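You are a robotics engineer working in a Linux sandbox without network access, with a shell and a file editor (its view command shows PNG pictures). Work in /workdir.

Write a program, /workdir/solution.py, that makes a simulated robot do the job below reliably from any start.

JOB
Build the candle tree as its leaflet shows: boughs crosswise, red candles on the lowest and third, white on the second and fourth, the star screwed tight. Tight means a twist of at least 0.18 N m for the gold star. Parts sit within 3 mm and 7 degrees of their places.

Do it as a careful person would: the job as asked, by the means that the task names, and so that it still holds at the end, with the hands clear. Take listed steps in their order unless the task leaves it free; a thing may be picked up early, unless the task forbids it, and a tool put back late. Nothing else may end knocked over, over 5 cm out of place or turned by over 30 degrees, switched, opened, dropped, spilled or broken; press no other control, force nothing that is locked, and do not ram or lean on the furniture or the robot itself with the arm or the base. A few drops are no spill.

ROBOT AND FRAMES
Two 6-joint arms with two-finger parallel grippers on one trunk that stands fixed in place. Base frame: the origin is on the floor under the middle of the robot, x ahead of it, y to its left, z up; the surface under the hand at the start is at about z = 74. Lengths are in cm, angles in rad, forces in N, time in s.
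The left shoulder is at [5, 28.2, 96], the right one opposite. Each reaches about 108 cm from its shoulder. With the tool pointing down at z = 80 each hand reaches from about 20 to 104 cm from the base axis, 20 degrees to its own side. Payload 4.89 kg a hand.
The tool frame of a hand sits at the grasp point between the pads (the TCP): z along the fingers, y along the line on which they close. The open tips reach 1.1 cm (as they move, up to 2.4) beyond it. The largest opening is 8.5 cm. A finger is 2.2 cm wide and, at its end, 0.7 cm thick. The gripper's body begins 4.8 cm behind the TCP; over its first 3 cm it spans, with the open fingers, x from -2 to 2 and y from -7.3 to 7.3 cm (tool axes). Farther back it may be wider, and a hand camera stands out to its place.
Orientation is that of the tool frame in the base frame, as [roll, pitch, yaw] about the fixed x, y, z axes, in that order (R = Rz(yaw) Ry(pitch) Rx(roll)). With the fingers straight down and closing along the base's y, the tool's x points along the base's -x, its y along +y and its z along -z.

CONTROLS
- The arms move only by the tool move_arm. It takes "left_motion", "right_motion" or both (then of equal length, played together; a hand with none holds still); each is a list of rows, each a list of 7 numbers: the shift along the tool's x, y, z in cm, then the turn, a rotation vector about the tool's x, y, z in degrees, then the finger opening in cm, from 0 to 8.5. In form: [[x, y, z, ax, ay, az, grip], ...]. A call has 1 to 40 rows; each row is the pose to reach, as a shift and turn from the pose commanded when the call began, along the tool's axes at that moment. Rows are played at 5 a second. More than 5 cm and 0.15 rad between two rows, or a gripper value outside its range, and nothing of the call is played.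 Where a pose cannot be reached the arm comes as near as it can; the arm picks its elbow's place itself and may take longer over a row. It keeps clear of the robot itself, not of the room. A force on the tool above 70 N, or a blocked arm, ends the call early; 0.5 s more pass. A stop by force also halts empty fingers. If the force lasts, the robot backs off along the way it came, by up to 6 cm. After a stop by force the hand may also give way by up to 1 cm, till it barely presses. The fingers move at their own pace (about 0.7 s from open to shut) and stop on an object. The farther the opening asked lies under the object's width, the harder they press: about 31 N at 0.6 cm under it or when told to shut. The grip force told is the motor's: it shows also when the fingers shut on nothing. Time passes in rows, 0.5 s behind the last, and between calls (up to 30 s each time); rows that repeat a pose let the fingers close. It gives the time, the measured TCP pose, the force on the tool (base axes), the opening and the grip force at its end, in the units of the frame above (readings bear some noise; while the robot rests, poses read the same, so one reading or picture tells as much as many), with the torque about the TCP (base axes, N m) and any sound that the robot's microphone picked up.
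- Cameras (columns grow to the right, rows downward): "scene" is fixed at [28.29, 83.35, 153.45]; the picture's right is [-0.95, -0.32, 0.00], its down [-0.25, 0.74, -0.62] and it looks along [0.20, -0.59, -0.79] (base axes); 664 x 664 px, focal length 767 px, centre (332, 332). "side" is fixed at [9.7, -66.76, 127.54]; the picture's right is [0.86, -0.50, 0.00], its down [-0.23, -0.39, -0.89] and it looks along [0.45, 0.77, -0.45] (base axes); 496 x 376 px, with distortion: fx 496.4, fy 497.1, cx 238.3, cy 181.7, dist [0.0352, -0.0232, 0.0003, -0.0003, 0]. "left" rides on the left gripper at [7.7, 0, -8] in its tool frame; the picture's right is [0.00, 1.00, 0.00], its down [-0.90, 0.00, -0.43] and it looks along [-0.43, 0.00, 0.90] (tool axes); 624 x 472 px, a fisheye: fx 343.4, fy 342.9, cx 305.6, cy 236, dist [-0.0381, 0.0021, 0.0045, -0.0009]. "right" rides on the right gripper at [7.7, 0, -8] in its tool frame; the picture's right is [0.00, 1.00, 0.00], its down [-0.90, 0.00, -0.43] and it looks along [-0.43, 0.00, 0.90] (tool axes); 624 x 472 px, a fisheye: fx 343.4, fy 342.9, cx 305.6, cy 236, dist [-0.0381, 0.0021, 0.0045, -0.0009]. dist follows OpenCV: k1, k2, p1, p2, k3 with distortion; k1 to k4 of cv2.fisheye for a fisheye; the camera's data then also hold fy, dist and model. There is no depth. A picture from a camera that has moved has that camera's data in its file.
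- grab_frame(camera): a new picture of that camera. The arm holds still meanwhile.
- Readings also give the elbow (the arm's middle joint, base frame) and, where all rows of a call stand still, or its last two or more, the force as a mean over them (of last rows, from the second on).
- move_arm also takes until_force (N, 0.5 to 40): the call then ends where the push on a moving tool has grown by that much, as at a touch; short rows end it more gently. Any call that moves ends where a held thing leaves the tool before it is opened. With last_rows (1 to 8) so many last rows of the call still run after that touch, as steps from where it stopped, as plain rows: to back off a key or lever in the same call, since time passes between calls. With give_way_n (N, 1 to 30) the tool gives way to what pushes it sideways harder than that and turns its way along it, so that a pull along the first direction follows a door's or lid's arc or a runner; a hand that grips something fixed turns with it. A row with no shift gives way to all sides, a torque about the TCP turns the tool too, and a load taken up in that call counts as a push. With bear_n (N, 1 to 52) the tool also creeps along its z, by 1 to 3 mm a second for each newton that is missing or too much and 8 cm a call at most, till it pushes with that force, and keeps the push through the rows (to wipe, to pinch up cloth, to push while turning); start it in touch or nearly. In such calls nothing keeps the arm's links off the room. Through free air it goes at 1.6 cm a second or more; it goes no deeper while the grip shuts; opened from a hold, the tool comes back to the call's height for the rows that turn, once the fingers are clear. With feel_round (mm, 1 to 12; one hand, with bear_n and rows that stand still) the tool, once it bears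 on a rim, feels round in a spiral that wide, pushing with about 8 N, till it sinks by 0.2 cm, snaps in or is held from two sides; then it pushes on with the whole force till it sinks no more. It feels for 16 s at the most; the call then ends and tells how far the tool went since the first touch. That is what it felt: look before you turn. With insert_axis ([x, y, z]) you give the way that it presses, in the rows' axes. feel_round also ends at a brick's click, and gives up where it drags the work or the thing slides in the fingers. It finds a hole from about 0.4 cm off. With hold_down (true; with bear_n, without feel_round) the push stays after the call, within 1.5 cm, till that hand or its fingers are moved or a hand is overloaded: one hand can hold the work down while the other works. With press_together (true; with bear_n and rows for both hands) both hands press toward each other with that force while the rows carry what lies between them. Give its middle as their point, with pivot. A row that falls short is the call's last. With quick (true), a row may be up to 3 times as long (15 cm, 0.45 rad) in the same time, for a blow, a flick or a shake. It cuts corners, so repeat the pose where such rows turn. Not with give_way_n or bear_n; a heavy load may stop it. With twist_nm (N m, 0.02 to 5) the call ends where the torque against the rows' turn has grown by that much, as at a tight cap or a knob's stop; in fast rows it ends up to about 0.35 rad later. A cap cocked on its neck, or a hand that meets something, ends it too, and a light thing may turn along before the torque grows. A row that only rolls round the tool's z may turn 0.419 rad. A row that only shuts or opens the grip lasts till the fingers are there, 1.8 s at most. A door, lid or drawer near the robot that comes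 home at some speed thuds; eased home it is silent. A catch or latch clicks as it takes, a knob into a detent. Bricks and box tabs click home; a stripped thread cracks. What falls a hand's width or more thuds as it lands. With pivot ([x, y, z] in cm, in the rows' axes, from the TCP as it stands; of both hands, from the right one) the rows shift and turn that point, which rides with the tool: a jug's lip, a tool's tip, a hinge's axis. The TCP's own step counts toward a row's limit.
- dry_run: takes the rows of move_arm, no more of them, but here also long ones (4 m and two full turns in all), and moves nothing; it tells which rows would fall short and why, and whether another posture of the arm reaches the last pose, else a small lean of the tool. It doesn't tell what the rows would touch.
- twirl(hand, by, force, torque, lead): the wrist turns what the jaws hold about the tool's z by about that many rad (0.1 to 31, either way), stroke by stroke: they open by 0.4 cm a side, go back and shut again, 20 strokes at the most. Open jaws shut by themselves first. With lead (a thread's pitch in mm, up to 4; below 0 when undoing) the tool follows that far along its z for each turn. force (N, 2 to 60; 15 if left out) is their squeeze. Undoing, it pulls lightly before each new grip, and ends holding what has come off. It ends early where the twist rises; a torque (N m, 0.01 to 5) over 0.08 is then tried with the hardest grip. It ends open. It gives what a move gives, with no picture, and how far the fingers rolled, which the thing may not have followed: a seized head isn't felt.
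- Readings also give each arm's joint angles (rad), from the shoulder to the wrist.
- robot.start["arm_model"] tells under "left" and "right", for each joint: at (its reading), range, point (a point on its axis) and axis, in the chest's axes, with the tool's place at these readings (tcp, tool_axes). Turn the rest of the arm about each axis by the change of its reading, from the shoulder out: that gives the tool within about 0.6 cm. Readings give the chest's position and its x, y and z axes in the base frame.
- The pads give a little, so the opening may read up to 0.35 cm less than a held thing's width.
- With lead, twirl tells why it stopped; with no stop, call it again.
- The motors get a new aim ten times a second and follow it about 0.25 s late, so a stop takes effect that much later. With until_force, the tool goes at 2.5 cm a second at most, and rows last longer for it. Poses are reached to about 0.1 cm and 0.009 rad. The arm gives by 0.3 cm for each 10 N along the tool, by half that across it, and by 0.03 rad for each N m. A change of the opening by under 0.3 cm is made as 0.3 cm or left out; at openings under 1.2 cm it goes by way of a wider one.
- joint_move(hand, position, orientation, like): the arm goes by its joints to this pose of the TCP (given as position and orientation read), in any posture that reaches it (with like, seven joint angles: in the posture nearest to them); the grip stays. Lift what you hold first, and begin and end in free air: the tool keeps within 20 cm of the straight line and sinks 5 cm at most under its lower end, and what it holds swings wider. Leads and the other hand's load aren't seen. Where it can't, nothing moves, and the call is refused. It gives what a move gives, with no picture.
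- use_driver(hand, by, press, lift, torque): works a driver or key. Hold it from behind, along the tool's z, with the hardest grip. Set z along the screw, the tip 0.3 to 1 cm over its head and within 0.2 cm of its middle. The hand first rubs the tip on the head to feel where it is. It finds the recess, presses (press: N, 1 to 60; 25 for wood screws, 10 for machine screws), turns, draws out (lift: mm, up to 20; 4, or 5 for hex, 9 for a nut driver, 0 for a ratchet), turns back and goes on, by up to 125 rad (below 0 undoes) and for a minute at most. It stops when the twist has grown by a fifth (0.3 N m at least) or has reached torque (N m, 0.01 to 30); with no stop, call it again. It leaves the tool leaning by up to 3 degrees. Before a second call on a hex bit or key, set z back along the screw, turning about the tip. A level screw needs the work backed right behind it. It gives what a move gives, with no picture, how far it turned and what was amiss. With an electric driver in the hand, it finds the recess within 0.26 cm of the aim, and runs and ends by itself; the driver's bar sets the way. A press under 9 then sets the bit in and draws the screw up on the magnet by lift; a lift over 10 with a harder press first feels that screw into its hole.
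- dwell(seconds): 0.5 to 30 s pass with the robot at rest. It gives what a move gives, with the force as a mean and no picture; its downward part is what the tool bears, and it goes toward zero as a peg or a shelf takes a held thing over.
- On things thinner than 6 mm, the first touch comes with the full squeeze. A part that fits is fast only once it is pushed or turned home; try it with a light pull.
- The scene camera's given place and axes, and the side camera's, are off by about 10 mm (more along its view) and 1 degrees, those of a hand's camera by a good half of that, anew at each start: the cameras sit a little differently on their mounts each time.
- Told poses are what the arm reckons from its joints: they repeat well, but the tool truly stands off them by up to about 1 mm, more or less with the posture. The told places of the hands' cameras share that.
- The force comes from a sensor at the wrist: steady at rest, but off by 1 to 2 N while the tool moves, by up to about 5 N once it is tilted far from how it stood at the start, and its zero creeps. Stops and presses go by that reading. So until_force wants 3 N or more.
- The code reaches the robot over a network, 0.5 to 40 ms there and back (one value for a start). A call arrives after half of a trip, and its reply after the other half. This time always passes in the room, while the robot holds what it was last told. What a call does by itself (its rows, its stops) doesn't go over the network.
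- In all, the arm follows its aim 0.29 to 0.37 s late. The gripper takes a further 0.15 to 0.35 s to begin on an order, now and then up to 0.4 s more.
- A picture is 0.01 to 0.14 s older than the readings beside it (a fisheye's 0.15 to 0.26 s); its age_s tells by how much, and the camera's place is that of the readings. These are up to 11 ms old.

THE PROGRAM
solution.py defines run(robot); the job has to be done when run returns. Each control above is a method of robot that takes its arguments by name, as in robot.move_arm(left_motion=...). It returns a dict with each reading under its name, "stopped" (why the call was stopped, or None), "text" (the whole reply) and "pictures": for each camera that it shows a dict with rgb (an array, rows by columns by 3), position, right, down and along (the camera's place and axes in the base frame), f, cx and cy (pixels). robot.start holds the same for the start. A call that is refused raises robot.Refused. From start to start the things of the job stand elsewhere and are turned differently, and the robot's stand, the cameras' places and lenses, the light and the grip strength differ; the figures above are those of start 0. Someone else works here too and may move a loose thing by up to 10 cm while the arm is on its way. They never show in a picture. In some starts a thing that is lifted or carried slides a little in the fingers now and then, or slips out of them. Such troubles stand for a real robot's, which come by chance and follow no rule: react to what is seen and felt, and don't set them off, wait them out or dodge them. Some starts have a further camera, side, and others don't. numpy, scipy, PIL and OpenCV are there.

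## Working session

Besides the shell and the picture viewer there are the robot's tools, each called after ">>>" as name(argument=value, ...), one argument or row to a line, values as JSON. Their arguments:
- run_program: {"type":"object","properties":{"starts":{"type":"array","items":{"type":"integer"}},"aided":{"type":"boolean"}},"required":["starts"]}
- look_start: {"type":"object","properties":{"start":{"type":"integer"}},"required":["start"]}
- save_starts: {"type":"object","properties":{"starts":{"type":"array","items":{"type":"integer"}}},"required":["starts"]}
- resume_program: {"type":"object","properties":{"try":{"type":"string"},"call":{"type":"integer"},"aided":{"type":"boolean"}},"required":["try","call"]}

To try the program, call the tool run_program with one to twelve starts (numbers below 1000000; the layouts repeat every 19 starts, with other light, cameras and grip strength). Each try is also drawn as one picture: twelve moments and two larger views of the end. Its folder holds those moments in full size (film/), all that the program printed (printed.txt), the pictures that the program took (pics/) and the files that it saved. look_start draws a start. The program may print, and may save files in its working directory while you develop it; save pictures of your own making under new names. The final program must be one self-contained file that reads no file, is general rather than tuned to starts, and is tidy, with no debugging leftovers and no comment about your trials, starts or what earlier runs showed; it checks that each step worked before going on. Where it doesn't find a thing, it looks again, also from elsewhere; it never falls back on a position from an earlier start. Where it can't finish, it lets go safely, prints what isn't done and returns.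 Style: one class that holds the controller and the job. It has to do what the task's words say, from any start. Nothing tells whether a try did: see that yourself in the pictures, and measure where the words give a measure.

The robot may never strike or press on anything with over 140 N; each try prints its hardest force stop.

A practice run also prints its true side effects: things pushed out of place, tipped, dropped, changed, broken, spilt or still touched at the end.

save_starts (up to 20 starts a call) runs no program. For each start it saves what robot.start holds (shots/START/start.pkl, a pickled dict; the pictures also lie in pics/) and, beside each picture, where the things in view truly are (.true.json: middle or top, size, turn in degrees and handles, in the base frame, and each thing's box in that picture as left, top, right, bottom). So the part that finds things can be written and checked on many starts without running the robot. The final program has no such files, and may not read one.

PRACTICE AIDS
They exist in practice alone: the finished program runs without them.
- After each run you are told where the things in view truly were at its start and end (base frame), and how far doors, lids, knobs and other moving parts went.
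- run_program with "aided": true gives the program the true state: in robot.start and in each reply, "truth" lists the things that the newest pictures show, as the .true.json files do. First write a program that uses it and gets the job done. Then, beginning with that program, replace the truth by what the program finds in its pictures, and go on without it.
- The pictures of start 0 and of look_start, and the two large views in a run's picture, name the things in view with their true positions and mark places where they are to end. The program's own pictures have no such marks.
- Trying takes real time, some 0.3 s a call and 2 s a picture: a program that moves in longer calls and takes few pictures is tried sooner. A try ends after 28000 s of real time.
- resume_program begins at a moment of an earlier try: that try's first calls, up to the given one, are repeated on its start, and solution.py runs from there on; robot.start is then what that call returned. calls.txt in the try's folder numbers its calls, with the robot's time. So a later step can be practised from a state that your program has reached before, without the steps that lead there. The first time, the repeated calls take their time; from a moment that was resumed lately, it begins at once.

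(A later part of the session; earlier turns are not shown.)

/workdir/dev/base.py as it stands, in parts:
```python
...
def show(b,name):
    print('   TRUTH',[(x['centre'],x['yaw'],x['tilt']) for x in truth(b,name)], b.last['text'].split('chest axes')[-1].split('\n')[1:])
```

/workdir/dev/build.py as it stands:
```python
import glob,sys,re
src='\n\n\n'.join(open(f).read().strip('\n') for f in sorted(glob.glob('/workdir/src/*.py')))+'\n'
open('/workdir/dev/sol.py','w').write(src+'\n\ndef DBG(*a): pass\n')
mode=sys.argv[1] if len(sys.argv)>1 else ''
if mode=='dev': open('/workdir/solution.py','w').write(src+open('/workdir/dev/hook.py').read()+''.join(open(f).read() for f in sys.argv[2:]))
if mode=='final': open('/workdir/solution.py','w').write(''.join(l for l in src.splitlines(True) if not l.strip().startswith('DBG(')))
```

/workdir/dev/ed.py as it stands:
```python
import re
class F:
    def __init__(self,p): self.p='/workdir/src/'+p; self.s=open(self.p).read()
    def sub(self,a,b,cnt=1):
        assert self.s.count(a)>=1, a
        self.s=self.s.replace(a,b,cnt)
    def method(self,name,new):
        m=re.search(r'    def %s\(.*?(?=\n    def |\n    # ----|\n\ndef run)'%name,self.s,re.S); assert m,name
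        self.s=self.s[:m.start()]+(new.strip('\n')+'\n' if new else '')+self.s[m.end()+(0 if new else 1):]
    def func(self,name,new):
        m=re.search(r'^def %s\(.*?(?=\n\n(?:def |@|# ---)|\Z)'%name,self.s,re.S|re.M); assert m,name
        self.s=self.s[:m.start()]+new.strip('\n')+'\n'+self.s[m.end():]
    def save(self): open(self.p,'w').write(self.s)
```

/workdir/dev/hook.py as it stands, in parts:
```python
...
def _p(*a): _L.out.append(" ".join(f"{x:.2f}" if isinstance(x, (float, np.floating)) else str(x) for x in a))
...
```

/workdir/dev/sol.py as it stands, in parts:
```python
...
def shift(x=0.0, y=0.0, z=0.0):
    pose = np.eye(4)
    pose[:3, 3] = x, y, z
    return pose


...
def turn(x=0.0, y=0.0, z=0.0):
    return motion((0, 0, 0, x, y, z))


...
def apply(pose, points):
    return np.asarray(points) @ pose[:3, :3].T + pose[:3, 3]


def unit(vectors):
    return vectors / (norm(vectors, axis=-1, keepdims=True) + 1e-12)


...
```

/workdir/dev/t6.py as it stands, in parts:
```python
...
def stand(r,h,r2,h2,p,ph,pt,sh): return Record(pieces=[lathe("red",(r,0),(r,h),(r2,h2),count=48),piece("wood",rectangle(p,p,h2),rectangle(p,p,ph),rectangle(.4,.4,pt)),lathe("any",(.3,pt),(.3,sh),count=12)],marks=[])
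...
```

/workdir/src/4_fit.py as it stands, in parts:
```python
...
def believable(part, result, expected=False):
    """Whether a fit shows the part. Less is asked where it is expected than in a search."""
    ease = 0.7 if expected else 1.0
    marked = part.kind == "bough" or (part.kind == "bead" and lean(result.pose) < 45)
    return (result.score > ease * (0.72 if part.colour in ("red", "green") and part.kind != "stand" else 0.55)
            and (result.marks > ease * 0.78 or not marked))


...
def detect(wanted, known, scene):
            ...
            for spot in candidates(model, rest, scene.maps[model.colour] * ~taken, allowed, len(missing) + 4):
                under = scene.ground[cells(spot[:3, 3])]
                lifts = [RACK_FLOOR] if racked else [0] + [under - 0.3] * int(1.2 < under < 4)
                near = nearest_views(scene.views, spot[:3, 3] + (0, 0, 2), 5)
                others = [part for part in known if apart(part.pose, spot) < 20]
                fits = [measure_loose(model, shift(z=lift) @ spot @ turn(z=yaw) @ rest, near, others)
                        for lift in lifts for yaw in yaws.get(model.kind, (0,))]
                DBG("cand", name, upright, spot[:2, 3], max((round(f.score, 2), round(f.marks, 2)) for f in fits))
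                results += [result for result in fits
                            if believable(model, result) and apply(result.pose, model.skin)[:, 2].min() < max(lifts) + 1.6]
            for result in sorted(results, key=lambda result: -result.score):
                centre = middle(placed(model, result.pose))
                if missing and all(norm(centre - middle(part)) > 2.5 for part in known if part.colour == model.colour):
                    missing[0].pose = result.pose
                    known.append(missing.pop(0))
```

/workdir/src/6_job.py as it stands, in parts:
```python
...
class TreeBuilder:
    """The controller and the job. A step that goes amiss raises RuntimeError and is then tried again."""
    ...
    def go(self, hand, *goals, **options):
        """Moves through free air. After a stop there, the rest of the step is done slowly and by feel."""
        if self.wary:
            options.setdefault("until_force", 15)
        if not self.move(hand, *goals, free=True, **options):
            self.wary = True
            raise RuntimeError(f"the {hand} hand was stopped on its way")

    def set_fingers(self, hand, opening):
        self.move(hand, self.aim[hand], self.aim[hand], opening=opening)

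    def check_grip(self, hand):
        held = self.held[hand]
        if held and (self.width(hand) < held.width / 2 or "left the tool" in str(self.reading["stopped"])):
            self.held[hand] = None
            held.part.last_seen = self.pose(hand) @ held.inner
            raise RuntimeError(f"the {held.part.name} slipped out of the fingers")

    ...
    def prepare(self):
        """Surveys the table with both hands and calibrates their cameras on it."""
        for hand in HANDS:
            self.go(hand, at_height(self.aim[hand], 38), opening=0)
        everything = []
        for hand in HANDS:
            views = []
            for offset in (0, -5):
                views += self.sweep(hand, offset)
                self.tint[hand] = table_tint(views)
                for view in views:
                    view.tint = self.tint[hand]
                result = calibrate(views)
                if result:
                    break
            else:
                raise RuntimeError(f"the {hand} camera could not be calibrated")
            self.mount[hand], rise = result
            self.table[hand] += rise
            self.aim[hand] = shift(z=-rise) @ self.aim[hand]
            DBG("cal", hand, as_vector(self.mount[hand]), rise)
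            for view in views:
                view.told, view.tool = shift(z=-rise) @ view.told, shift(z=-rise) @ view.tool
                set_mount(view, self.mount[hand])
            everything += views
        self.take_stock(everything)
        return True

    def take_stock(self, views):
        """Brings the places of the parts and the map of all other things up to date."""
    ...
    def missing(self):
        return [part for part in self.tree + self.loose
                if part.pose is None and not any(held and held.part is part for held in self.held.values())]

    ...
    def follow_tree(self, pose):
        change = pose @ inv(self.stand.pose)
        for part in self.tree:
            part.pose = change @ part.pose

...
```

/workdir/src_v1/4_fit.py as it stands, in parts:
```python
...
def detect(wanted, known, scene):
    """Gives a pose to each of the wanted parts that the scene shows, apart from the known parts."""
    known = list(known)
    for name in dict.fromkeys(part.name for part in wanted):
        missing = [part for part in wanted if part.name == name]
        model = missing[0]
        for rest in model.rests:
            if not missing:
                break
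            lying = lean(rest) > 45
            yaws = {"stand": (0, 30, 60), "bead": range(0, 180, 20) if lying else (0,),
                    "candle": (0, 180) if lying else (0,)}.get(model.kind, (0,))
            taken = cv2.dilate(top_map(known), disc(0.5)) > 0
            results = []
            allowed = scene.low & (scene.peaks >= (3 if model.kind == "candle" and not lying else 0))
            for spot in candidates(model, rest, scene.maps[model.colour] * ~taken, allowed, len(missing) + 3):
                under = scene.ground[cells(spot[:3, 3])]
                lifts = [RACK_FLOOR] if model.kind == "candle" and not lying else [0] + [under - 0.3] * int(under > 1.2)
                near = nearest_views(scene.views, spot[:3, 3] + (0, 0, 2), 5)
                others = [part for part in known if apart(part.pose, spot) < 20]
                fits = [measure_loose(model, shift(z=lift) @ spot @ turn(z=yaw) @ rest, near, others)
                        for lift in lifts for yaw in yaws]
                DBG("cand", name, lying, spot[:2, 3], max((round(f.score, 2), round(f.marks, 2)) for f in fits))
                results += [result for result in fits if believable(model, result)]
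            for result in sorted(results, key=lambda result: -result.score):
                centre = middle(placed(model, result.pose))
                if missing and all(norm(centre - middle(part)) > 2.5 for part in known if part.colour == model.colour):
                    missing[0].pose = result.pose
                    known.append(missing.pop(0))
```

View /tmp/a.png

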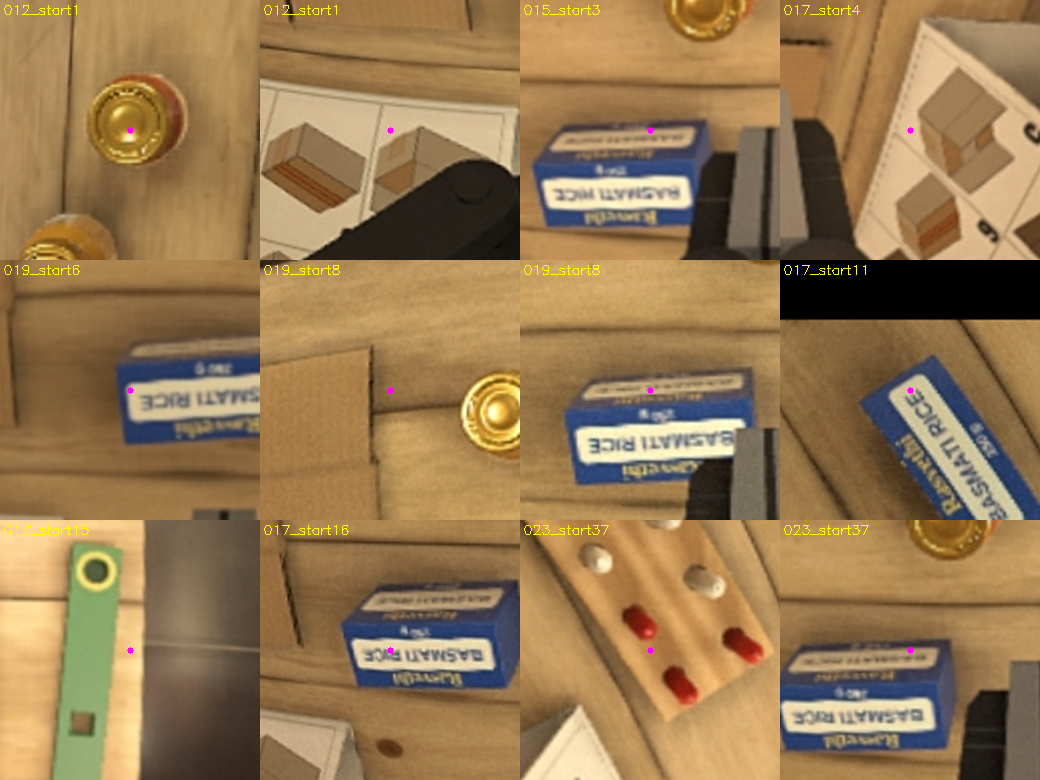

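```bash
cd /workdir/dev && cat > e.py <<'EOF'
from ed import F
f=F('4_fit.py')
f.sub("""results += [result for result in fits
                            if believable(model, result) and apply(result.pose, model.skin)[:, 2].min() < max(lifts) + 1.6]""",
"""results += [result for result in fits if believable(model, result)
                            and -0.7 < apply(result.pose, model.skin)[:, 2].min() < max(lifts) + 1.6]""")
f.save()
f=F('6_job.py')
f.sub('''        self.take_stock(everything)
''','''        self.take_stock(everything)
        if not self.missing():
            self.doubt[self.clutter > 3.5] = 2  # what stands there is no part of the kit
''')
f.save()
EOF
python e.py; cat > x_drop.py <<'EOF'

_pick, _dropped, _rng = TreeBuilder.pick, [], np.random.default_rng()
def _pick2(self, plan):
    _pick(self, plan)
    part, hand = plan.part, plan.hand
    if part.name in _dropped or _rng.uniform() > {"candle": 0.4, "bead": 0.0, "bough": 0.1, "star": 0.0}[part.kind]: return
    _dropped.append(part.name)
    up = shift(*_rng.uniform(-1.5, 1.5, 2), _rng.uniform(4, 7)) @ self.aim[hand]
    self.go(hand, up, up @ turn(*_rng.uniform(-14, 14, 2)))
    _p("PRINT inject drop", part.name)
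    held, self.held[hand] = self.held[hand], None
    self.set_fingers(hand, held.width + 1.5); self.set_fingers(hand, 0)
    self.held[hand] = held
    self.check_grip(hand)
TreeBuilder.pick = _pick2
_add0, _when = TreeBuilder.add, {0, int(_rng.integers(1, 17))}
def _add2(self, *a):
    if len(self.tree) - 1 in _when:
        _when.remove(len(self.tree) - 1)
        d = _rng.uniform(3, 8) * unit(_rng.normal(size=2))
        _p("PRINT inject tree shift", d)
        self.follow_tree(shift(*d) @ self.stand.pose @ turn(z=_rng.uniform(-20, 20)))
    return _add0(self, *a)
TreeBuilder.add = _add2
EOF
cd .. && python dev/build.py dev dev/x_drop.py
```

```text
(no output)
```

>>> run_program(
  starts=[10,2,7,9],
  aided=true,
)

```text
start 10: the program ran to its end; ended at 1155 s after 730 calls; force stops 0; side effects: none; picture: runs/026_start10/film.png
truly, at the start (base frame, cm): red tree stand middle [38.8, 27.1, 85.5], turned 178.0 degrees; longest green bough middle [57.3, 54.7, 74.6], turned -4.0 degrees; red candle middle [51.6, 2.9, 77.3], turned 73.0 degrees; red candle middle [54.6, -2.7, 77.3], turned 73.0 degrees; wooden bead middle [49.8, 23.3, 75.2], turned -102.0 degrees; long green bough middle [42.6, 67.3, 74.6], turned 2.0 degrees; white candle middle [49.0, -5.7, 77.3], turned 73.0 degrees; white candle middle [52.0, -11.3, 77.3], turned 73.0 degrees; wooden bead middle [39.7, 15.1, 75.2], turned 147.0 degrees; middle green bough middle [38.8, 41.7, 74.6], turned 24.0 degrees; red candle middle [47.7, -10.0, 77.3], turned 73.0 degrees; red candle middle [55.9, 1.6, 77.3], turned 73.0 degrees; wooden bead middle [61.2, -17.7, 75.2], turned 5.0 degrees; short green bough middle [48.1, 62.2, 74.6], turned -1.0 degrees; white candle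 middle [50.3, -1.4, 77.3], turned 73.0 degrees; white candle middle [53.3, -7.0, 77.3], turned 73.0 degrees
truly, at the end (base frame, cm): red tree stand middle [38.8, 27.0, 85.5], turned 178.0 degrees; longest green bough middle [38.7, 27.1, 77.8], turned 178.0 degrees; red candle middle [46.8, 5.4, 74.7], turned 77.0 degrees; red candle middle [27.4, 27.5, 80.2], turned -2.0 degrees; wooden bead middle [56.0, 12.9, 75.2], turned -103.0 degrees; long green bough middle [38.8, 27.0, 81.5], turned -92.0 degrees; white candle middle [49.0, -5.7, 77.3], turned 73.0 degrees; white candle middle [52.0, -11.3, 77.3], turned 73.0 degrees; wooden bead middle [38.8, 27.0, 79.6], turned 145.0 degrees; middle green bough middle [43.5, 51.4, 74.6], turned 29.0 degrees; red candle middle [47.7, -10.0, 77.3], turned 73.0 degrees; red candle middle [50.1, 26.6, 80.2], turned 132.0 degrees; wooden bead middle [61.2, -17.7, 75.2], turned 5.0 degrees; short green bough middle [48.1, 62.2, 74.6], turned -1.0 degrees; white candle middle [50.3, -1.4, 77.3], turned 73.0 degrees; white candle middle [53.3, -7.0, 77.3], turned 73.0 degrees
Trying again: the stand is not where it was.
Trying again: the red candle slipped out of the fingers.
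Trying again: the 18 cm bough slipped out of the fingers.
Trying again: the stand is not where it was.
Trying again: the stand is not where it was.
Trying again: the stand is not where it was.
Trying again: the stand is not where it was.
Trying again: the stand is not where it was.
Trying again: the stand is not where it was.
Trying again: the stand is not where it was.
Trying again: the stand is not where it was.
The job is not done: the stand is not where it was. Not on the tree: 18 cm bough, 14 cm bough, 10 cm bough, star, red candle, white candle, white candle, red candle, white candle, white candle, bead, bead, bead, bead

start 2: the program ran to its end; ended at 1535 s after 965 calls; force stops 0; side effects: none; picture: runs/026_start2/film.png
truly, at the start (base frame, cm): red tree stand middle [46.0, 18.0, 85.5], turned -168.0 degrees; longest green bough middle [45.4, 46.7, 74.6], turned 9.0 degrees; red candle middle [58.4, -5.8, 77.3], turned 82.0 degrees; red candle middle [62.2, -10.9, 77.3], turned 82.0 degrees; wooden bead middle [56.9, 1.2, 75.2], turned 28.0 degrees; long green bough middle [48.0, 54.8, 74.6], turned -2.0 degrees; white candle middle [57.1, -14.7, 77.3], turned 82.0 degrees; white candle middle [61.0, -19.8, 77.3], turned 82.0 degrees; wooden bead middle [45.8, 5.5, 75.2], turned 53.0 degrees; middle green bough middle [50.6, 39.0, 74.6], turned -3.0 degrees; red candle middle [56.5, -19.2, 77.3], turned 82.0 degrees; red candle middle [62.9, -6.4, 77.3], turned 82.0 degrees; wooden bead middle [51.0, -28.8, 75.2], turned -136.0 degrees; short green bough middle [46.2, 31.8, 74.6], turned 175.0 degrees; white candle middle [57.8, -10.2, 77.3], turned 82.0 degrees; white candle middle [61.6, -15.3, 77.3], turned 82.0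 degrees
truly, at the end (base frame, cm): red tree stand middle [46.0, 17.9, 85.5], turned -168.0 degrees; longest green bough middle [46.0, 17.9, 77.8], turned -78.0 degrees; red candle middle [43.5, 29.0, 80.2], turned 89.0 degrees; red candle middle [44.4, 25.2, 87.6], turned 74.0 degrees; wooden bead middle [45.9, 17.9, 87.0], turned 173.0 degrees; long green bough middle [46.0, 17.9, 81.5], turned -168.0 degrees; white candle middle [40.7, 16.9, 91.3], turned 51.0 degrees; white candle middle [36.8, 16.0, 83.9], turned -37.0 degrees; wooden bead middle [46.0, 18.0, 83.3], turned 50.0 degrees; middle green bough middle [45.9, 18.0, 85.2], turned -78.0 degrees; red candle middle [48.4, 6.8, 80.2], turned 90.0 degrees; red candle middle [47.4, 10.8, 87.6], turned -72.0 degrees; wooden bead middle [46.0, 17.9, 94.4], turned -81.0 degrees; short green bough middle [46.0, 18.0, 88.9], turned 11.0 degrees; white candle middle [51.2, 19.0, 91.3], turned 89.0 degrees; white candle middle [55.2, 19.8, 83.9], turned 60.0 degrees
Trying again: the red candle slipped out of the fingers.
Trying again: the stand is not where it was.
Trying again: the stand is not where it was.
Trying again: the stand is not where it was.
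Trying again: the stand is not where it was.
The candle tree is built and its star is tight.

start 7: the program ran to its end; ended at 2125 s after 1505 calls; force stops 0; side effects: none; picture: runs/026_start7/film.png
truly, at the start (base frame, cm): red tree stand middle [45.1, 16.5, 85.5], turned -88.0 degrees; longest green bough middle [46.5, 46.0, 74.6], turned 10.0 degrees; red candle middle [54.9, -4.7, 77.3], turned 88.0 degrees; red candle middle [59.3, -9.3, 77.3], turned 88.0 degrees; wooden bead middle [53.6, -25.3, 75.2], turned 105.0 degrees; long green bough middle [52.8, 53.8, 74.6], turned 5.0 degrees; white candle middle [54.7, -13.7, 77.3], turned 88.0 degrees; white candle middle [59.0, -18.3, 77.3], turned 88.0 degrees; wooden bead middle [43.0, 3.8, 75.2], turned 45.0 degrees; middle green bough middle [46.0, 38.3, 74.6], turned -3.0 degrees; red candle middle [54.5, -18.2, 77.3], turned 88.0 degrees; red candle middle [59.4, -4.8, 77.3], turned 88.0 degrees; wooden bead middle [40.7, -7.8, 75.2], turned 97.0 degrees; short green bough middle [36.4, 29.8, 74.6], turned -149.0 degrees; white candle middle [54.8, -9.2, 77.3], turned 88.0 degrees; white candle middle [59.2, -13.8, 77.3], turned 88.0 degrees
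truly, at the end (base frame, cm): red tree stand middle [45.1, 16.5, 85.5], turned -88.0 degrees; longest green bough middle [45.0, 16.5, 77.8], turned 93.0 degrees; red candle middle [44.5, 27.9, 80.2], turned 98.0 degrees; red candle middle [59.3, -9.3, 77.3], turned 88.0 degrees; wooden bead middle [53.6, -25.3, 75.2], turned 105.0 degrees; long green bough middle [51.9, 50.3, 74.6], turned 14.0 degrees; white candle middle [54.7, -13.7, 77.3], turned 88.0 degrees; white candle middle [59.0, -18.3, 77.3], turned 88.0 degrees; wooden bead middle [32.0, -5.0, 75.2], turned 45.0 degrees; middle green bough middle [34.9, 43.0, 74.6], turned -3.0 degrees; red candle middle [45.6, 5.1, 80.2], turned 137.0 degrees; red candle middle [59.4, -4.8, 77.3], turned 88.0 degrees; wooden bead middle [40.7, -7.8, 75.2], turned 97.0 degrees; short green bough middle [36.4, 29.8, 74.6], turned -149.0 degrees; white candle middle [54.8, -9.2, 77.3], turned 88.0 degrees; white candle middle [59.2, -13.8, 77.3], turned 88.0 degrees
Trying again: the stand is not where it was.
Trying again: the red candle slipped out of the fingers.
Trying again: the stand is not where it was.
Trying again: the 22 cm bough slipped out of the fingers.
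Trying again: no 22 cm bough was found.
Trying again: no 22 cm bough was found.
Trying again: no 22 cm bough was found.
Trying again: no 22 cm bough was found.
Trying again: no 22 cm bough was found.
Trying again: no 22 cm bough was found.
Trying again: no 22 cm bough was found.
The job is not done: no 22 cm bough was found. Not on the tree: 22 cm bough, 18 cm bough, 14 cm bough, 10 cm bough, star, white candle, red candle, white candle, white candle, red candle, white candle, bead, bead, bead, bead

start 9: the program ran to its end; ended at 1718 s after 970 calls; force stops 0; side effects: none; picture: runs/026_start9/film.png
truly, at the start (base frame, cm): red tree stand middle [61.2, 23.1, 85.5], turned 152.0 degrees; longest green bough middle [55.6, 44.9, 74.6], turned 2.0 degrees; red candle middle [59.4, -3.1, 77.3], turned 63.0 degrees; red candle middle [61.3, -9.2, 77.3], turned 63.0 degrees; wooden bead middle [44.3, 2.0, 75.2], turned -176.0 degrees; long green bough middle [63.0, 56.1, 74.6], turned 3.0 degrees; white candle middle [55.3, -11.1, 77.3], turned 63.0 degrees; white candle middle [57.2, -17.2, 77.3], turned 63.0 degrees; wooden bead middle [48.5, 12.5, 75.2], turned -58.0 degrees; middle green bough middle [49.0, 37.0, 74.6], turned -11.0 degrees; red candle middle [53.2, -15.1, 77.3], turned 63.0 degrees; red candle middle [63.4, -5.1, 77.3], turned 63.0 degrees; wooden bead middle [51.5, -27.0, 75.2], turned -158.0 degrees; short green bough middle [57.1, 50.7, 74.6], turned -1.0 degrees; white candle middle [57.3, -7.1, 77.3], turned 63.0 degrees; white candle middle [59.3, -13.2, 77.3], turned 63.0 degrees
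truly, at the end (base frame, cm): red tree stand middle [61.2, 23.1, 85.5], turned 152.0 degrees; longest green bough middle [61.2, 23.1, 77.8], turned -27.0 degrees; red candle middle [51.0, 28.3, 80.2], turned 108.0 degrees; red candle middle [67.8, 19.7, 87.6], turned 20.0 degrees; wooden bead middle [56.0, 7.0, 75.2], turned -174.0 degrees; long green bough middle [61.2, 23.1, 81.5], turned 63.0 degrees; white candle middle [43.9, -27.5, 74.7], turned 180.0 degrees; white candle middle [56.9, 14.8, 83.9], turned 20.0 degrees; wooden bead middle [61.2, 23.1, 83.3], turned 6.0 degrees; middle green bough middle [61.2, 23.1, 85.2], turned -27.0 degrees; red candle middle [54.6, 26.5, 87.6], turned 82.0 degrees; red candle middle [71.3, 18.0, 80.2], turned 64.0 degrees; wooden bead middle [61.2, 23.1, 90.7], turned -65.0 degrees; short green bough middle [61.2, 23.1, 88.9], turned 62.0 degrees; white candle middle [65.5, 31.5, 83.9], turned 37.0 degrees; white candle middle [58.7, 18.3, 91.3], turned 96.0 degrees
Trying again: the stand is not where it was.
Trying again: the 26 cm bough slipped out of the fingers.
Trying again: the red candle slipped out of the fingers.
Trying again: the 22 cm bough is not where it was.
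Trying again: the white candle slipped out of the fingers.
Trying again: the fingers missed the white candle.
Trying again: something is in the way of the left hand.
Trying again: there is no room to mount the white candle as it is held.
Trying again: there is no room to mount the white candle as it is held.
Trying again: there is no room to mount the white candle as it is held.
Trying again: something is in the way of the right hand.
Trying again: the white candle is not where it was.
Trying again: there is no room to handle the white candle.
Trying again: there is no room to mount the white candle as it is held.
Trying again: there is no room to mount the white candle as it is held.
The job is not done: there is no room to mount the white candle as it is held. Not on the tree: 10 cm bough, star, white candle, bead
```

```bash
cd /workdir && cat > dev/show.sh <<'EOF'
#!/bin/bash
# show.sh run from-pattern count [mv]
X='^    fit\|^    look\|^     \|^    bough'; [ -z "$4" ] && X="$X\|^    mv"
grep -v "$X" /workdir/runs/$1/log.txt | awk -v n=${5:-1} "/$2/{p++} p>=n" | sed 's/np.float64//g; s/array//g; s/  */ /g; s/PRINT Trying again: /!!/' | awk '!/cand .*\(0\.[0-3]/' | cut -c1-165 | head -$3
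EOF
chmod +x dev/show.sh; bash dev/show.sh 026_start10 "inject tree" 22 "" 2; echo; bash dev/show.sh 026_start2 "inject tree" 26 "" 2; echo;  bash dev/show.sh 026_start7 "inject drop 22" 8; echo; bash dev/show.sh 026_start9 "inject drop white" 200 | grep -v "planted\|^sits\| tree\|^thread\|^held\|seated" | awk '/ADDED/{n++} n==0 || n>=7' | head -60
```

```text
PRINT inject tree shift [-6.82 -3.65]
plan bead 96 ('left', 1.64, [([ 57.06, 26.01, 2.83, -10.18, -37.07, -29.56]), ([ 31.85, 22.25, 10.93, 29.43, -29.93, 85.47])])
locate bead 0.89 1.00 0.89
locate bead 0.83 1.00 0.80
closed bead None [ 0.1 0. -0.6] 26.80
held [-0.03 -0. 0.08 0.01 1.31 -0. ] 0.89 true None
 tree [0.54 1.17] 0.13 true None
stock [] cpu 83
!!the stand is not where it was.
 tree [0.06 0.16] 0.12 true None
 cand bead True [30.75 63. ] (0.76, 1.0)
 cand bead True [50.25 25.5 ] (0.5, 0.68)
stock [] cpu 90
!!the stand is not where it was.
 tree [0.04 0.19] 0.12 true None
stock [] cpu 96
!!the stand is not where it was.
 tree [0.03 0.17] 0.12 true None
stock [] cpu 102
!!the stand is not where it was.
 cand stand True [40.25 23.75] (0.84, 0.0)
 cand bead True [ 61.5 -17.25] (0.84, 1.0)

PRINT inject tree shift [-3.1 -6.27]
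plan red candle 72 ('right', 0.69, [([60.88, -6.31, 6. , -0. , -0. , 44.83]), ([ 44.29, 4.5 , 16.24, -0.19, 0.28, -34.41])])
locate red candle 1.00 0.00 1.00
locate red candle 1.00 0.00 1.00
closed red candle (([-0.03, 0.1 , 0.11]), 97.0, 1) [0.1 0.4 0.5] 43.40
 tree [0.17 0.1 ] 0.09 true None
stock [] cpu 75
!!the stand is not where it was.
 tree [ 1.39 -1.62] 0.10 true None
stock [] cpu 80
!!the stand is not where it was.
 tree [0.11 0.23] 0.08 true None
stock [] cpu 86
!!the stand is not where it was.
 tree [ 1.38 -1.07] 0.12 true None
stock [] cpu 91
!!the stand is not where it was.
 cand stand True [45.75 15.5 ] (0.84, 0.0)
 cand red candle True [ 38. -29.] (1.0, 0.0)
stock [] cpu 99
 tree [ 0.05 -0.03] 0.61 true [0.05 0.05]
post [46. 18.] 102.30 (([ 0. , -0. , 0.05]), 0.3)
plan red candle 72 ('left', 1.04, [([ 38.04, -28.94, 5.4 , 0. , 0. , 14.98]), ([ 47.53, 10.81, 16.24, -0.19, 0.28, -33.06])])
locate red candle 1.00 0.00 1.00
locate red candle 0.97 0.00 0.97
closed red candle (([ 0.09, -0.01, -0.05]), 50.0, 1) [0.5 0.5 0.1] 44.20


PRINT inject drop white candle
HEARD heard: thud
!!the white candle slipped out of the fingers.
 cand white candle True [ 76. -52.] (0.47, 0.0)
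 cand white candle True [73.75 31. ] (0.6, 0.0)
stock [] cpu 89
plan white candle 132 ('left', 0.62, [([57.3 , -7.04, 6. , -0. , -0. , -0.04]), ([ 65.52, 31.59, 12.66, 0.1 , 0.23, -27.04])])
locate white candle 0.72 0.00 0.80
locate white candle 0.68 0.00 0.74
closed white candle (([ 0.13, -0. , -0.05]), 63.0, 1) [ 0.6 -0.1 -0.1] 25.70
ADDED bead (([-0.04, 0.15, 0.05]), -64.0, 0) stand (([-0.04, 0.15, 0.05]), 152.0, 0) t 1071 cpu 112
plan white candle 72 ('left', 0.87, [([ 59.31, -13.1 , 6. , -0. , 0. , -0.37]), ([58.69, 18.45, 20. , 0. , 0. , 32.79])])
locate white candle 0.68 0.00 0.77
locate white candle 0.68 0.00 0.66
closed white candle (([ 0.04, -0.03, -0.05]), 63.0, 1) [ 0.3 -0.2 -0.3] 26.30
ADDED white candle (([-0.04, 0.05, -0.1 ]), 96.0, 0) stand (([0.01, 0.02, 0.05]), 152.0, 0) t 1112 cpu 113
plan white candle 0 None
aside bead [56. 7. 1.25] 0.88
locate bead 0.94 1.00 0.94
locate bead 0.89 1.00 0.86
closed bead (([ 0.04, 0.02, -0.05]), -176.0, 0) [0.7 0.1 0.3] 25.70
plan white candle 0 None
locate white candle 0.96 0.00 0.96
locate white candle 0.91 0.00 0.86
closed white candle (([-0.04, 0.01, 0.03]), 121.0, 90) [-0.1 -0.2 0.2] 25.90
pass [ 0.07 0.12 0.01 -0.14 0.42 0.01] 0.63
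pass [ 0.07 0.01 0.05 0.03 -0.93 0.02] 0.60
closed white candle (([0.14, 0.07, 0.07]), -145.0, 46) [ 0.4 0.4 -1.7] 26.20
!!there is no room to mount the white candle as it is held.
!!there is no room to mount the white candle as it is held.
!!there is no room to mount the white candle as it is held.
plan white candle 32 ('right', 5.52, [([ 44.02, -27.61, 4.51, 19.18, 18.35, -88.55]), ([ 61.35, 33.35, 19.9 , 15.7 , -18.43, 79.1 ])])
locate white candle 0.81 0.00 0.83
locate white candle 0.96 0.00 1.00
stock [] cpu 119
!!something is in the way of the right hand.
 cand white candle True [73.75 10.5 ] (0.56, 0.0)
 cand white candle True [ 74. -60.] (0.49, 0.0)
 cand white candle True [74. 1.] (0.4, 0.0)
stock [] cpu 124
plan white candle 14 ('left', 4.67, [([74.36, 11.39, 6. , -0. , 0. , 0.28]), ([61.44, 33.83, 20. , 0.33, -0.07, 50.21])])
locate white candle 0.45 0.00 0.29
!!the white candle is not where it was.
 cand white candle True [73.25 29.75] (0.46, 0.0)
 cand white candle False [73.25 10.5 ] (0.63, 0.0)
 cand white candle False [73.25 3. ] (0.49, 0.0)
stock [] cpu 128
plan white candle 0 None
!!there is no room to handle the white candle.
 cand white candle True [73.25 29.75] (0.4, 0.0)
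 cand white candle False [ 63.25 -35.75] (0.4, 0.0)
stock ['white candle'] cpu 131
 cand white candle True [ 44. -29.] (0.49, 0.0)
 cand white candle True [ 44. -25.5] (0.48, 0.0)
 cand white candle False [ 44. -27.25] (0.99, 0.0)
 cand white candle False [ 73.5 -55.25] (0.51, 0.0)
 cand white candle False [ 91. -52.25] (0.49, 0.0)
stock [] cpu 142
plan white candle 0 None
locate white candle 0.99 0.00 0.99
```

```bash
cd /workdir && python dev/build.py final && wc -l solution.py src/*.py && ls runs | tail -20
```

```text
  1750 solution.py
   197 src/1_geometry.py
   134 src/2_survey.py
    99 src/3_parts.py
   283 src/4_fit.py
   158 src/5_plan.py
   899 src/6_job.py
  3520 total
020_start10
021_start10
022_start10
023_start17
023_start19
023_start20
023_start22
023_start29
023_start30
023_start33
023_start37
024_start12
024_start29
024_start3
024_start5
025_start10
026_start10
026_start2
026_start7
026_start9
```

```bash
cd /workdir && cat src/1_geometry.py src/2_survey.py
```

```text
"""Builds the candle tree.

Lengths are in cm, angles in degrees and poses are 4 x 4 matrices. Places are in the robot's base
frame, except that heights count from the table's top.
"""
import functools
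import itertools
from types import SimpleNamespace as Record

import cv2
import numpy as np
from numpy.linalg import inv, norm
from scipy import ndimage
from scipy.optimize import least_squares
from scipy.spatial import ConvexHull
from scipy.spatial.distance import cdist
from scipy.spatial.transform import Rotation

HANDS = ("left", "right")
OTHER = {"left": "right", "right": "left"}
SIDE = {"left": 1, "right": -1}
TABLE = 74.0  # above the floor, until it has been measured
AREA = (20.0, 100.0, -65.0, 85.0)  # x and y limits of the region that is searched
CELL = 0.25  # of plan maps
PLAN = (int((AREA[1] - AREA[0]) / CELL), int((AREA[3] - AREA[2]) / CELL))
CAMERA = np.array([7.7, 0.0, -8.0])  # in the tool frame


# ---------------------------------------------------------------- geometry

def shift(x=0.0, y=0.0, z=0.0):
    pose = np.eye(4)
    pose[:3, 3] = x, y, z
    return pose


def motion(vector):
    """Pose from a shift and a rotation vector."""
    pose = shift(*vector[:3])
    pose[:3, :3] = cv2.Rodrigues(np.radians(np.asarray(vector[3:], float)))[0]
    return pose


def turn(x=0.0, y=0.0, z=0.0):
    return motion((0, 0, 0, x, y, z))


def as_vector(pose):
    return np.r_[pose[:3, 3], Rotation.from_matrix(pose[:3, :3]).as_rotvec(degrees=True)]


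def apply(pose, points):
    return np.asarray(points) @ pose[:3, :3].T + pose[:3, 3]


def unit(vectors):
    return vectors / (norm(vectors, axis=-1, keepdims=True) + 1e-12)


def wrap(angle, period=360):
    return (angle + period / 2) % period - period / 2


def bearing(vector):
    return float(np.degrees(np.arctan2(vector[1], vector[0])))


def lean(pose):
    """Angle between a pose's z axis and the vertical."""
    return float(np.degrees(np.arccos(np.clip(pose[2, 2], -1, 1))))


def apart(a, b):
    """Horizontal distance of two poses."""
    return float(norm(a[:2, 3] - b[:2, 3]))


def pointing(yaw=0.0, tilt=0.0):
    """Tool attitude, fingers down. A tilt below zero lowers the camera's side."""
    return turn(z=yaw) @ turn(y=180 + tilt)


def at_height(pose, height):
    return shift(z=height - pose[2, 3]) @ pose


def upright(pose, height=0.0):
    """A pose without its lean, at a height."""
    return shift(*pose[:2, 3], height) @ turn(z=bearing(pose[:, 0]))


def circle(radius, z, x=0.0, count=32):
    angles = np.arange(count) * 2 * np.pi / count
    return np.c_[x + radius * np.cos(angles), radius * np.sin(angles), np.full(count, z)]


def rectangle(half_x, half_y, z):
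    return np.array([[half_x, half_y, z], [-half_x, half_y, z], [-half_x, -half_y, z], [half_x, -half_y, z]])


def box_points(low, high, spacing):
    """Points on the faces of a box."""
    axes = [np.linspace(a, b, int(np.ceil((b - a) / spacing)) + 1) for a, b in zip(low, high)]
    points = np.stack(np.meshgrid(*axes), -1).reshape(-1, 3)
    return points[(np.isclose(points, low) | np.isclose(points, high)).any(1)]


def finger_boxes(width):
    """The moving parts of a gripper at this opening, as (low, high) corners in the tool frame."""
    half = width / 2
    tip = np.sqrt(5.7 ** 2 - (half - 0.6) ** 2) - 3.3
    rows = ((1.1, half, half + 0.7, tip - 0.65, tip), (1.1, half, half + 1.3, tip - 3.75, tip - 0.65),
            (1.4, half, half + 2.9, tip - 6.2, tip - 3.7), (2.0, 0.0, 6.3 + width / 8.5, -8.3, tip - 6.0))
    return [box for x, y0, y1, z0, z1 in rows
            for box in (((-x, y0, z0), (x, y1, z1)), ((-x, -y1, z0), (x, -y0, z1)))]


# ---------------------------------------------------------------- pictures

def make_view(picture, hand, tool, width):
    """A hand camera's picture with its geometry; `pose` is corrected once the mount is known."""
    left, _, right = np.linalg.svd(np.array([picture["right"], picture["down"], picture["along"]], float).T)
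    told = shift(*picture["position"])
    told[:3, :3] = left @ right
    return Record(hand=hand, tool=tool, width=width, told=told, pose=told, maps={}, loads=[],
                  rgb=np.asarray(picture["rgb"], np.uint8),
                  focal=np.array([picture["f"], picture.get("fy", picture["f"])]),
                  centre=np.array([picture["cx"], picture["cy"]]), lens=np.r_[picture["dist"][3::-1], 1.0])


def project(view, points):
    local = (np.asarray(points) - view.pose[:3, 3]) @ view.pose[:3, :3]
    radius = np.hypot(local[..., 0], local[..., 1]) + 1e-9
    angle = np.minimum(np.arctan2(radius, local[..., 2]), 1.7)
    return view.centre + view.focal * local[..., :2] * (angle * np.polyval(view.lens, angle ** 2) / radius)[..., None]


def rays(view, pixels):
    """Directions of pixels in the camera's own frame."""
    flat = (np.asarray(pixels) - view.centre) / view.focal
    angle = radius = norm(flat, axis=-1, keepdims=True) + 1e-9
    for _ in range(6):
        angle = radius / np.polyval(view.lens, angle ** 2)
    return np.concatenate([flat / radius * np.sin(angle), np.cos(angle)], -1)


def sample(image, pixels):
    """Image values at a list or a grid of pixel positions; zero outside."""
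    pixels = np.asarray(pixels, np.float32)
    if pixels.ndim == 2:
        return cv2.remap(image, pixels[None], None, cv2.INTER_LINEAR)[0]
    return cv2.remap(image, pixels, None, cv2.INTER_LINEAR)


def set_mount(view, mount):
    """Corrects the camera's pose and marks the pixels that the gripper leaves free."""
    view.pose = view.told @ mount
    view.free = np.zeros(view.rgb.shape[:2], np.uint8)
    cv2.circle(view.free, tuple(int(c) for c in view.centre), int(view.focal[0]), 255, -1)
    view.free[:3] = view.free[-3:] = view.free[:, :3] = view.free[:, -3:] = 0
    for low, high in finger_boxes(view.width):
        outline = project(view, apply(view.tool, box_points(np.add(low, -0.15), np.add(high, 0.15), 1.0)))
        cv2.fillConvexPoly(view.free, cv2.convexHull(outline.astype(np.int32)), 0)


def grid(step, z=0.0, area=AREA):
    """Points of a level plane; rows run along x and columns along y."""
    x, y = np.meshgrid(np.arange(area[0], area[1], step), np.arange(area[2], area[3], step), indexing="ij")
    return np.stack([x, y, np.full_like(x, z)], -1)


def plan_view(view, plane, slant=1.2):
    """Pixel positions of a grid's points, and which of these the view sees steeply enough."""
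    pixels = project(view, plane).astype(np.float32)
    offset = plane - view.pose[:3, 3]
    return pixels, (sample(view.free, pixels) == 255) & (norm(offset[..., :2], axis=-1) < -slant * offset[..., 2])


def chroma(rgb, blur=0.8):
    """Log ratios of red to green and of green to blue, and the log brightness."""
    logs = np.log(cv2.GaussianBlur(rgb.astype(np.float32), (0, 0), blur) + 8)
    return logs[..., 0] - logs[..., 1], logs[..., 1] - logs[..., 2], logs[..., 1]


def table_tint(views):
    """The commonest chroma of the bright pixels: the table's, as this camera renders it."""
    found = []
    for view in views:
        warm, yellow, light = chroma(view.rgb, 2)
        bright = (view.free > 0) & (light > np.median(light[view.free > 0]) - 0.2)
        found.append(np.c_[warm[bright], yellow[bright]][::17])
    found = np.concatenate(found)
    tint = np.median(found, 0)
    for _ in range(5):
        tint = found[(abs(found - tint) < (0.1, 0.15)).all(1)].mean(0)
    return tint

# ---------------------------------------------------------------- camera mounts and relief

def grain(view, plane):
    """The table's grain as seen from above, and where bare table shows."""
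    pixels, seen = plan_view(view, plane, 1.1)
    warm, yellow, light = chroma(sample(view.rgb, pixels), 1.0)
    wood = (seen & (abs(warm - view.tint[0]) < 0.13) & (abs(yellow - view.tint[1]) < 0.18)).astype(np.uint8)
    wood = cv2.morphologyEx(wood, cv2.MORPH_OPEN, np.ones((9, 9)))
    wood = cv2.morphologyEx(wood, cv2.MORPH_CLOSE, cv2.getStructuringElement(cv2.MORPH_ELLIPSE, (23, 23)))
    return np.tanh((light - cv2.GaussianBlur(light, (0, 0), 4)) / 0.05), cv2.erode(wood, np.ones((57, 57))) > 0


def grain_matches(views, height, reach):
    """Patches of grain found in two views: the views' numbers, both pixels and a weight matrix."""
    step, half = 0.1, 24
    plane = grid(step, height)
    grains = [grain(view, plane) for view in views]
    wide = half + reach
    found = []
    for row, col in itertools.product(*(range(wide, size - wide, 30) for size in plane.shape[:2])):
        seeing = [k for k, (_, wood) in enumerate(grains) if wood[row, col]]
        for i, j in itertools.combinations(seeing, 2):
            match = cv2.matchTemplate(grains[j][0][row - wide:row + wide + 1, col - wide:col + wide + 1],
                                      grains[i][0][row - half:row + half + 1, col - half:col + half + 1],
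                                      cv2.TM_CCOEFF_NORMED)
            a, b = np.unravel_index(match.argmax(), match.shape)
            if match[a, b] < 0.6 or min(a, b) == 0 or max(a, b) == 2 * reach:
                continue
            top = match[a - 1:a + 2, b - 1:b + 2].astype(float)
            slope = np.array([top[2, 1] - top[0, 1], top[1, 2] - top[1, 0]]) / 2
            skew = (top[0, 2] + top[2, 0] - top[2, 2] - top[0, 0]) / 4
            bend = np.array([[top[:, 1] @ (-1, 2, -1), skew], [skew, top[1] @ (-1, 2, -1)]])
            if np.linalg.eigvalsh(bend)[0] > 0.002:
                offset = np.r_[np.linalg.solve(bend, slope) + (a - reach, b - reach), 0] * step
                found.append((i, j, project(views[i], plane[row, col]), project(views[j], plane[row, col] + offset),
                              np.linalg.cholesky(bend / (1.03 - match[a, b])).T))
    return found


def calibrate(views):
    """Mount error of one camera and the table's height that make the grain agree in all views."""
    state = np.zeros(7)
    told = np.array([view.told for view in views])
    for reach, scales in ((25, (0.3, 0.05)), (5, (0.03,))):
        matches = grain_matches(views, state[6], reach)
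        if len(matches) < 60:
            return None
        first, second, here, there, weights = map(np.array, zip(*matches))
        here, there = rays(views[0], here), rays(views[0], there)

        def misses(state):
            poses = told @ motion(state[:6])
            hits = []
            for index, ray in ((first, here), (second, there)):
                origin, way = poses[index, :3, 3], np.einsum("nij,nj->ni", poses[index, :3, :3], ray)
                hits.append(origin[:, :2] + way[:, :2] * (state[6] - origin[:, 2:]) / way[:, 2:])
            return np.einsum("nij,nj->ni", weights, hits[0] - hits[1]).ravel()

        for scale in scales:
            state = least_squares(misses, state, loss="cauchy", f_scale=scale).x
        for view in views:
            set_mount(view, motion(state[:6]))
    return motion(state[:6]), state[6]


def stereo_points(first, second):
    """Surface points from two views taken at the same height."""
    eye, base = first.pose[:3, 3], second.pose[:2, 3] - first.pose[:2, 3]
    depth, length = eye[2], norm(base)
    step, frame = depth / 280, shift(*eye[:2]) @ turn(z=bearing(base))
    rough = grid(2.0, 0, (-2 * depth, 2 * depth, -2 * depth, 2 * depth))
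    a, b = (rough[plan_view(view, apply(frame, rough))[1]] for view in (first, second))
    limits = (b[:, 0].min(), a[:, 0].max(), max(a[:, 1].min(), b[:, 1].min()), min(a[:, 1].max(), b[:, 1].max()))
    if limits[1] - limits[0] < 8 or limits[3] - limits[2] < 8:
        return np.zeros((0, 3))
    plane = apply(frame, grid(step, 0, limits).transpose(1, 0, 2))
    count = 16 * int(np.ceil(2.0 * length / step / 16))
    images, masks = [], []
    for view in (first, second):
        pixels, seen = plan_view(view, plane)
        logs = np.log(cv2.GaussianBlur(sample(view.rgb, pixels).astype(np.float32), (0, 0), 0.7) + 20)
        detail = np.clip(128 + 350 * (logs - cv2.GaussianBlur(logs, (0, 0), 5)), 0, 255).astype(np.uint8)
        detail[~seen] = 128
        images.append(cv2.copyMakeBorder(detail, 0, 0, count, 8, cv2.BORDER_CONSTANT, value=(128,) * 3))
        masks.append(cv2.erode(seen.astype(np.uint8), np.ones((11, 11))) > 0)
    matcher = cv2.StereoSGBM_create(-4, count, 5, 600, 4800, 1, 63, 8, 80, 2, cv2.STEREO_SGBM_MODE_SGBM_3WAY)
    disparity = matcher.compute(*images)[:, count:-8] / 16
    row, col = np.nonzero(masks[0] & (disparity > -3))
    disparity = disparity[row, col]
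    keep = (col > disparity) & masks[1][row, np.clip(col - disparity, 0, plane.shape[1] - 1).astype(int)]
    return eye + (plane[row[keep], col[keep]] - eye) * (length / (length + disparity[keep, None] * step))


def relief(views):
    """Plan map of the height above the table where three pairs of views agree on it; -1 elsewhere."""
    size = (PLAN[0] // 2, PLAN[1] // 2, 62)
    votes, hits = np.zeros(size, np.uint8), np.zeros(size, bool)
    for first, second in itertools.combinations(views, 2):
        if 0.12 < apart(first.pose, second.pose) / first.pose[2, 3] < 0.42:
            index = np.round((stereo_points(first, second) - (AREA[0], AREA[2], 0)) / (2 * CELL)).astype(int)
            index = index[((index >= 0) & (index < size)).all(1)]
            solid = np.bincount(np.ravel_multi_index(index.T, size), minlength=votes.size).reshape(size) >= 3
            hits |= solid
            votes += ndimage.maximum_filter(solid, (1, 1, 3))
    solid = hits & (votes >= 3) & (votes > votes.max(2, keepdims=True) // 3)
    heights = np.where(solid.any(2), (size[2] - 1 - solid[..., ::-1].argmax(2)) * 2 * CELL, -1)
    return heights.repeat(2, 0).repeat(2, 1).astype(np.float32)


def disc(radius):
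    return cv2.getStructuringElement(cv2.MORPH_ELLIPSE, (2 * int(round(radius / CELL)) + 1,) * 2)


def far_edge(heights):
    """The row of a relief at which the table ends. A wall is taken to stand there."""
    table = cv2.morphologyEx(np.uint8((heights >= 0) & (heights < 0.75)), cv2.MORPH_OPEN, disc(1.5))
    return np.nonzero(table.any(1))[0].max() - 5


def filled(heights):
    """A relief without stray specks or what lies beside the table. What a tall thing hides counts as rising on."""
    known = cv2.morphologyEx((heights >= 0).astype(np.uint8), cv2.MORPH_OPEN, np.ones((5, 5)))
    table = cv2.morphologyEx(known * (heights < 0.75), cv2.MORPH_OPEN, disc(1.5))
    if table.any():
        table = np.maximum.accumulate(cv2.fillConvexPoly(table, cv2.convexHull(cv2.findNonZero(table)), 1))
        known *= table
    distance, nearest = ndimage.distance_transform_edt(known == 0, return_indices=True)
    heights = cv2.medianBlur(np.maximum(heights[tuple(nearest)], 0), 5)
    tall = cv2.dilate(cv2.erode(known * (heights > 2.5), disc(1)), disc(2))[tuple(nearest)] * (heights > 7)
    slope, strip = 1.2 * grid(CELL)[..., 0], np.ones((1, 33))
    fronts = np.where(cv2.morphologyEx(tall * known, cv2.MORPH_OPEN, strip), heights - slope, -999)
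    behind = cv2.morphologyEx(np.maximum.accumulate(fronts) + slope, cv2.MORPH_CLOSE, strip)
    heights = np.where(tall, heights + distance * CELL, np.minimum(heights, 7) * table)
    return np.minimum(np.where(known, heights, np.maximum(heights, behind)), 30).astype(np.float32)
```

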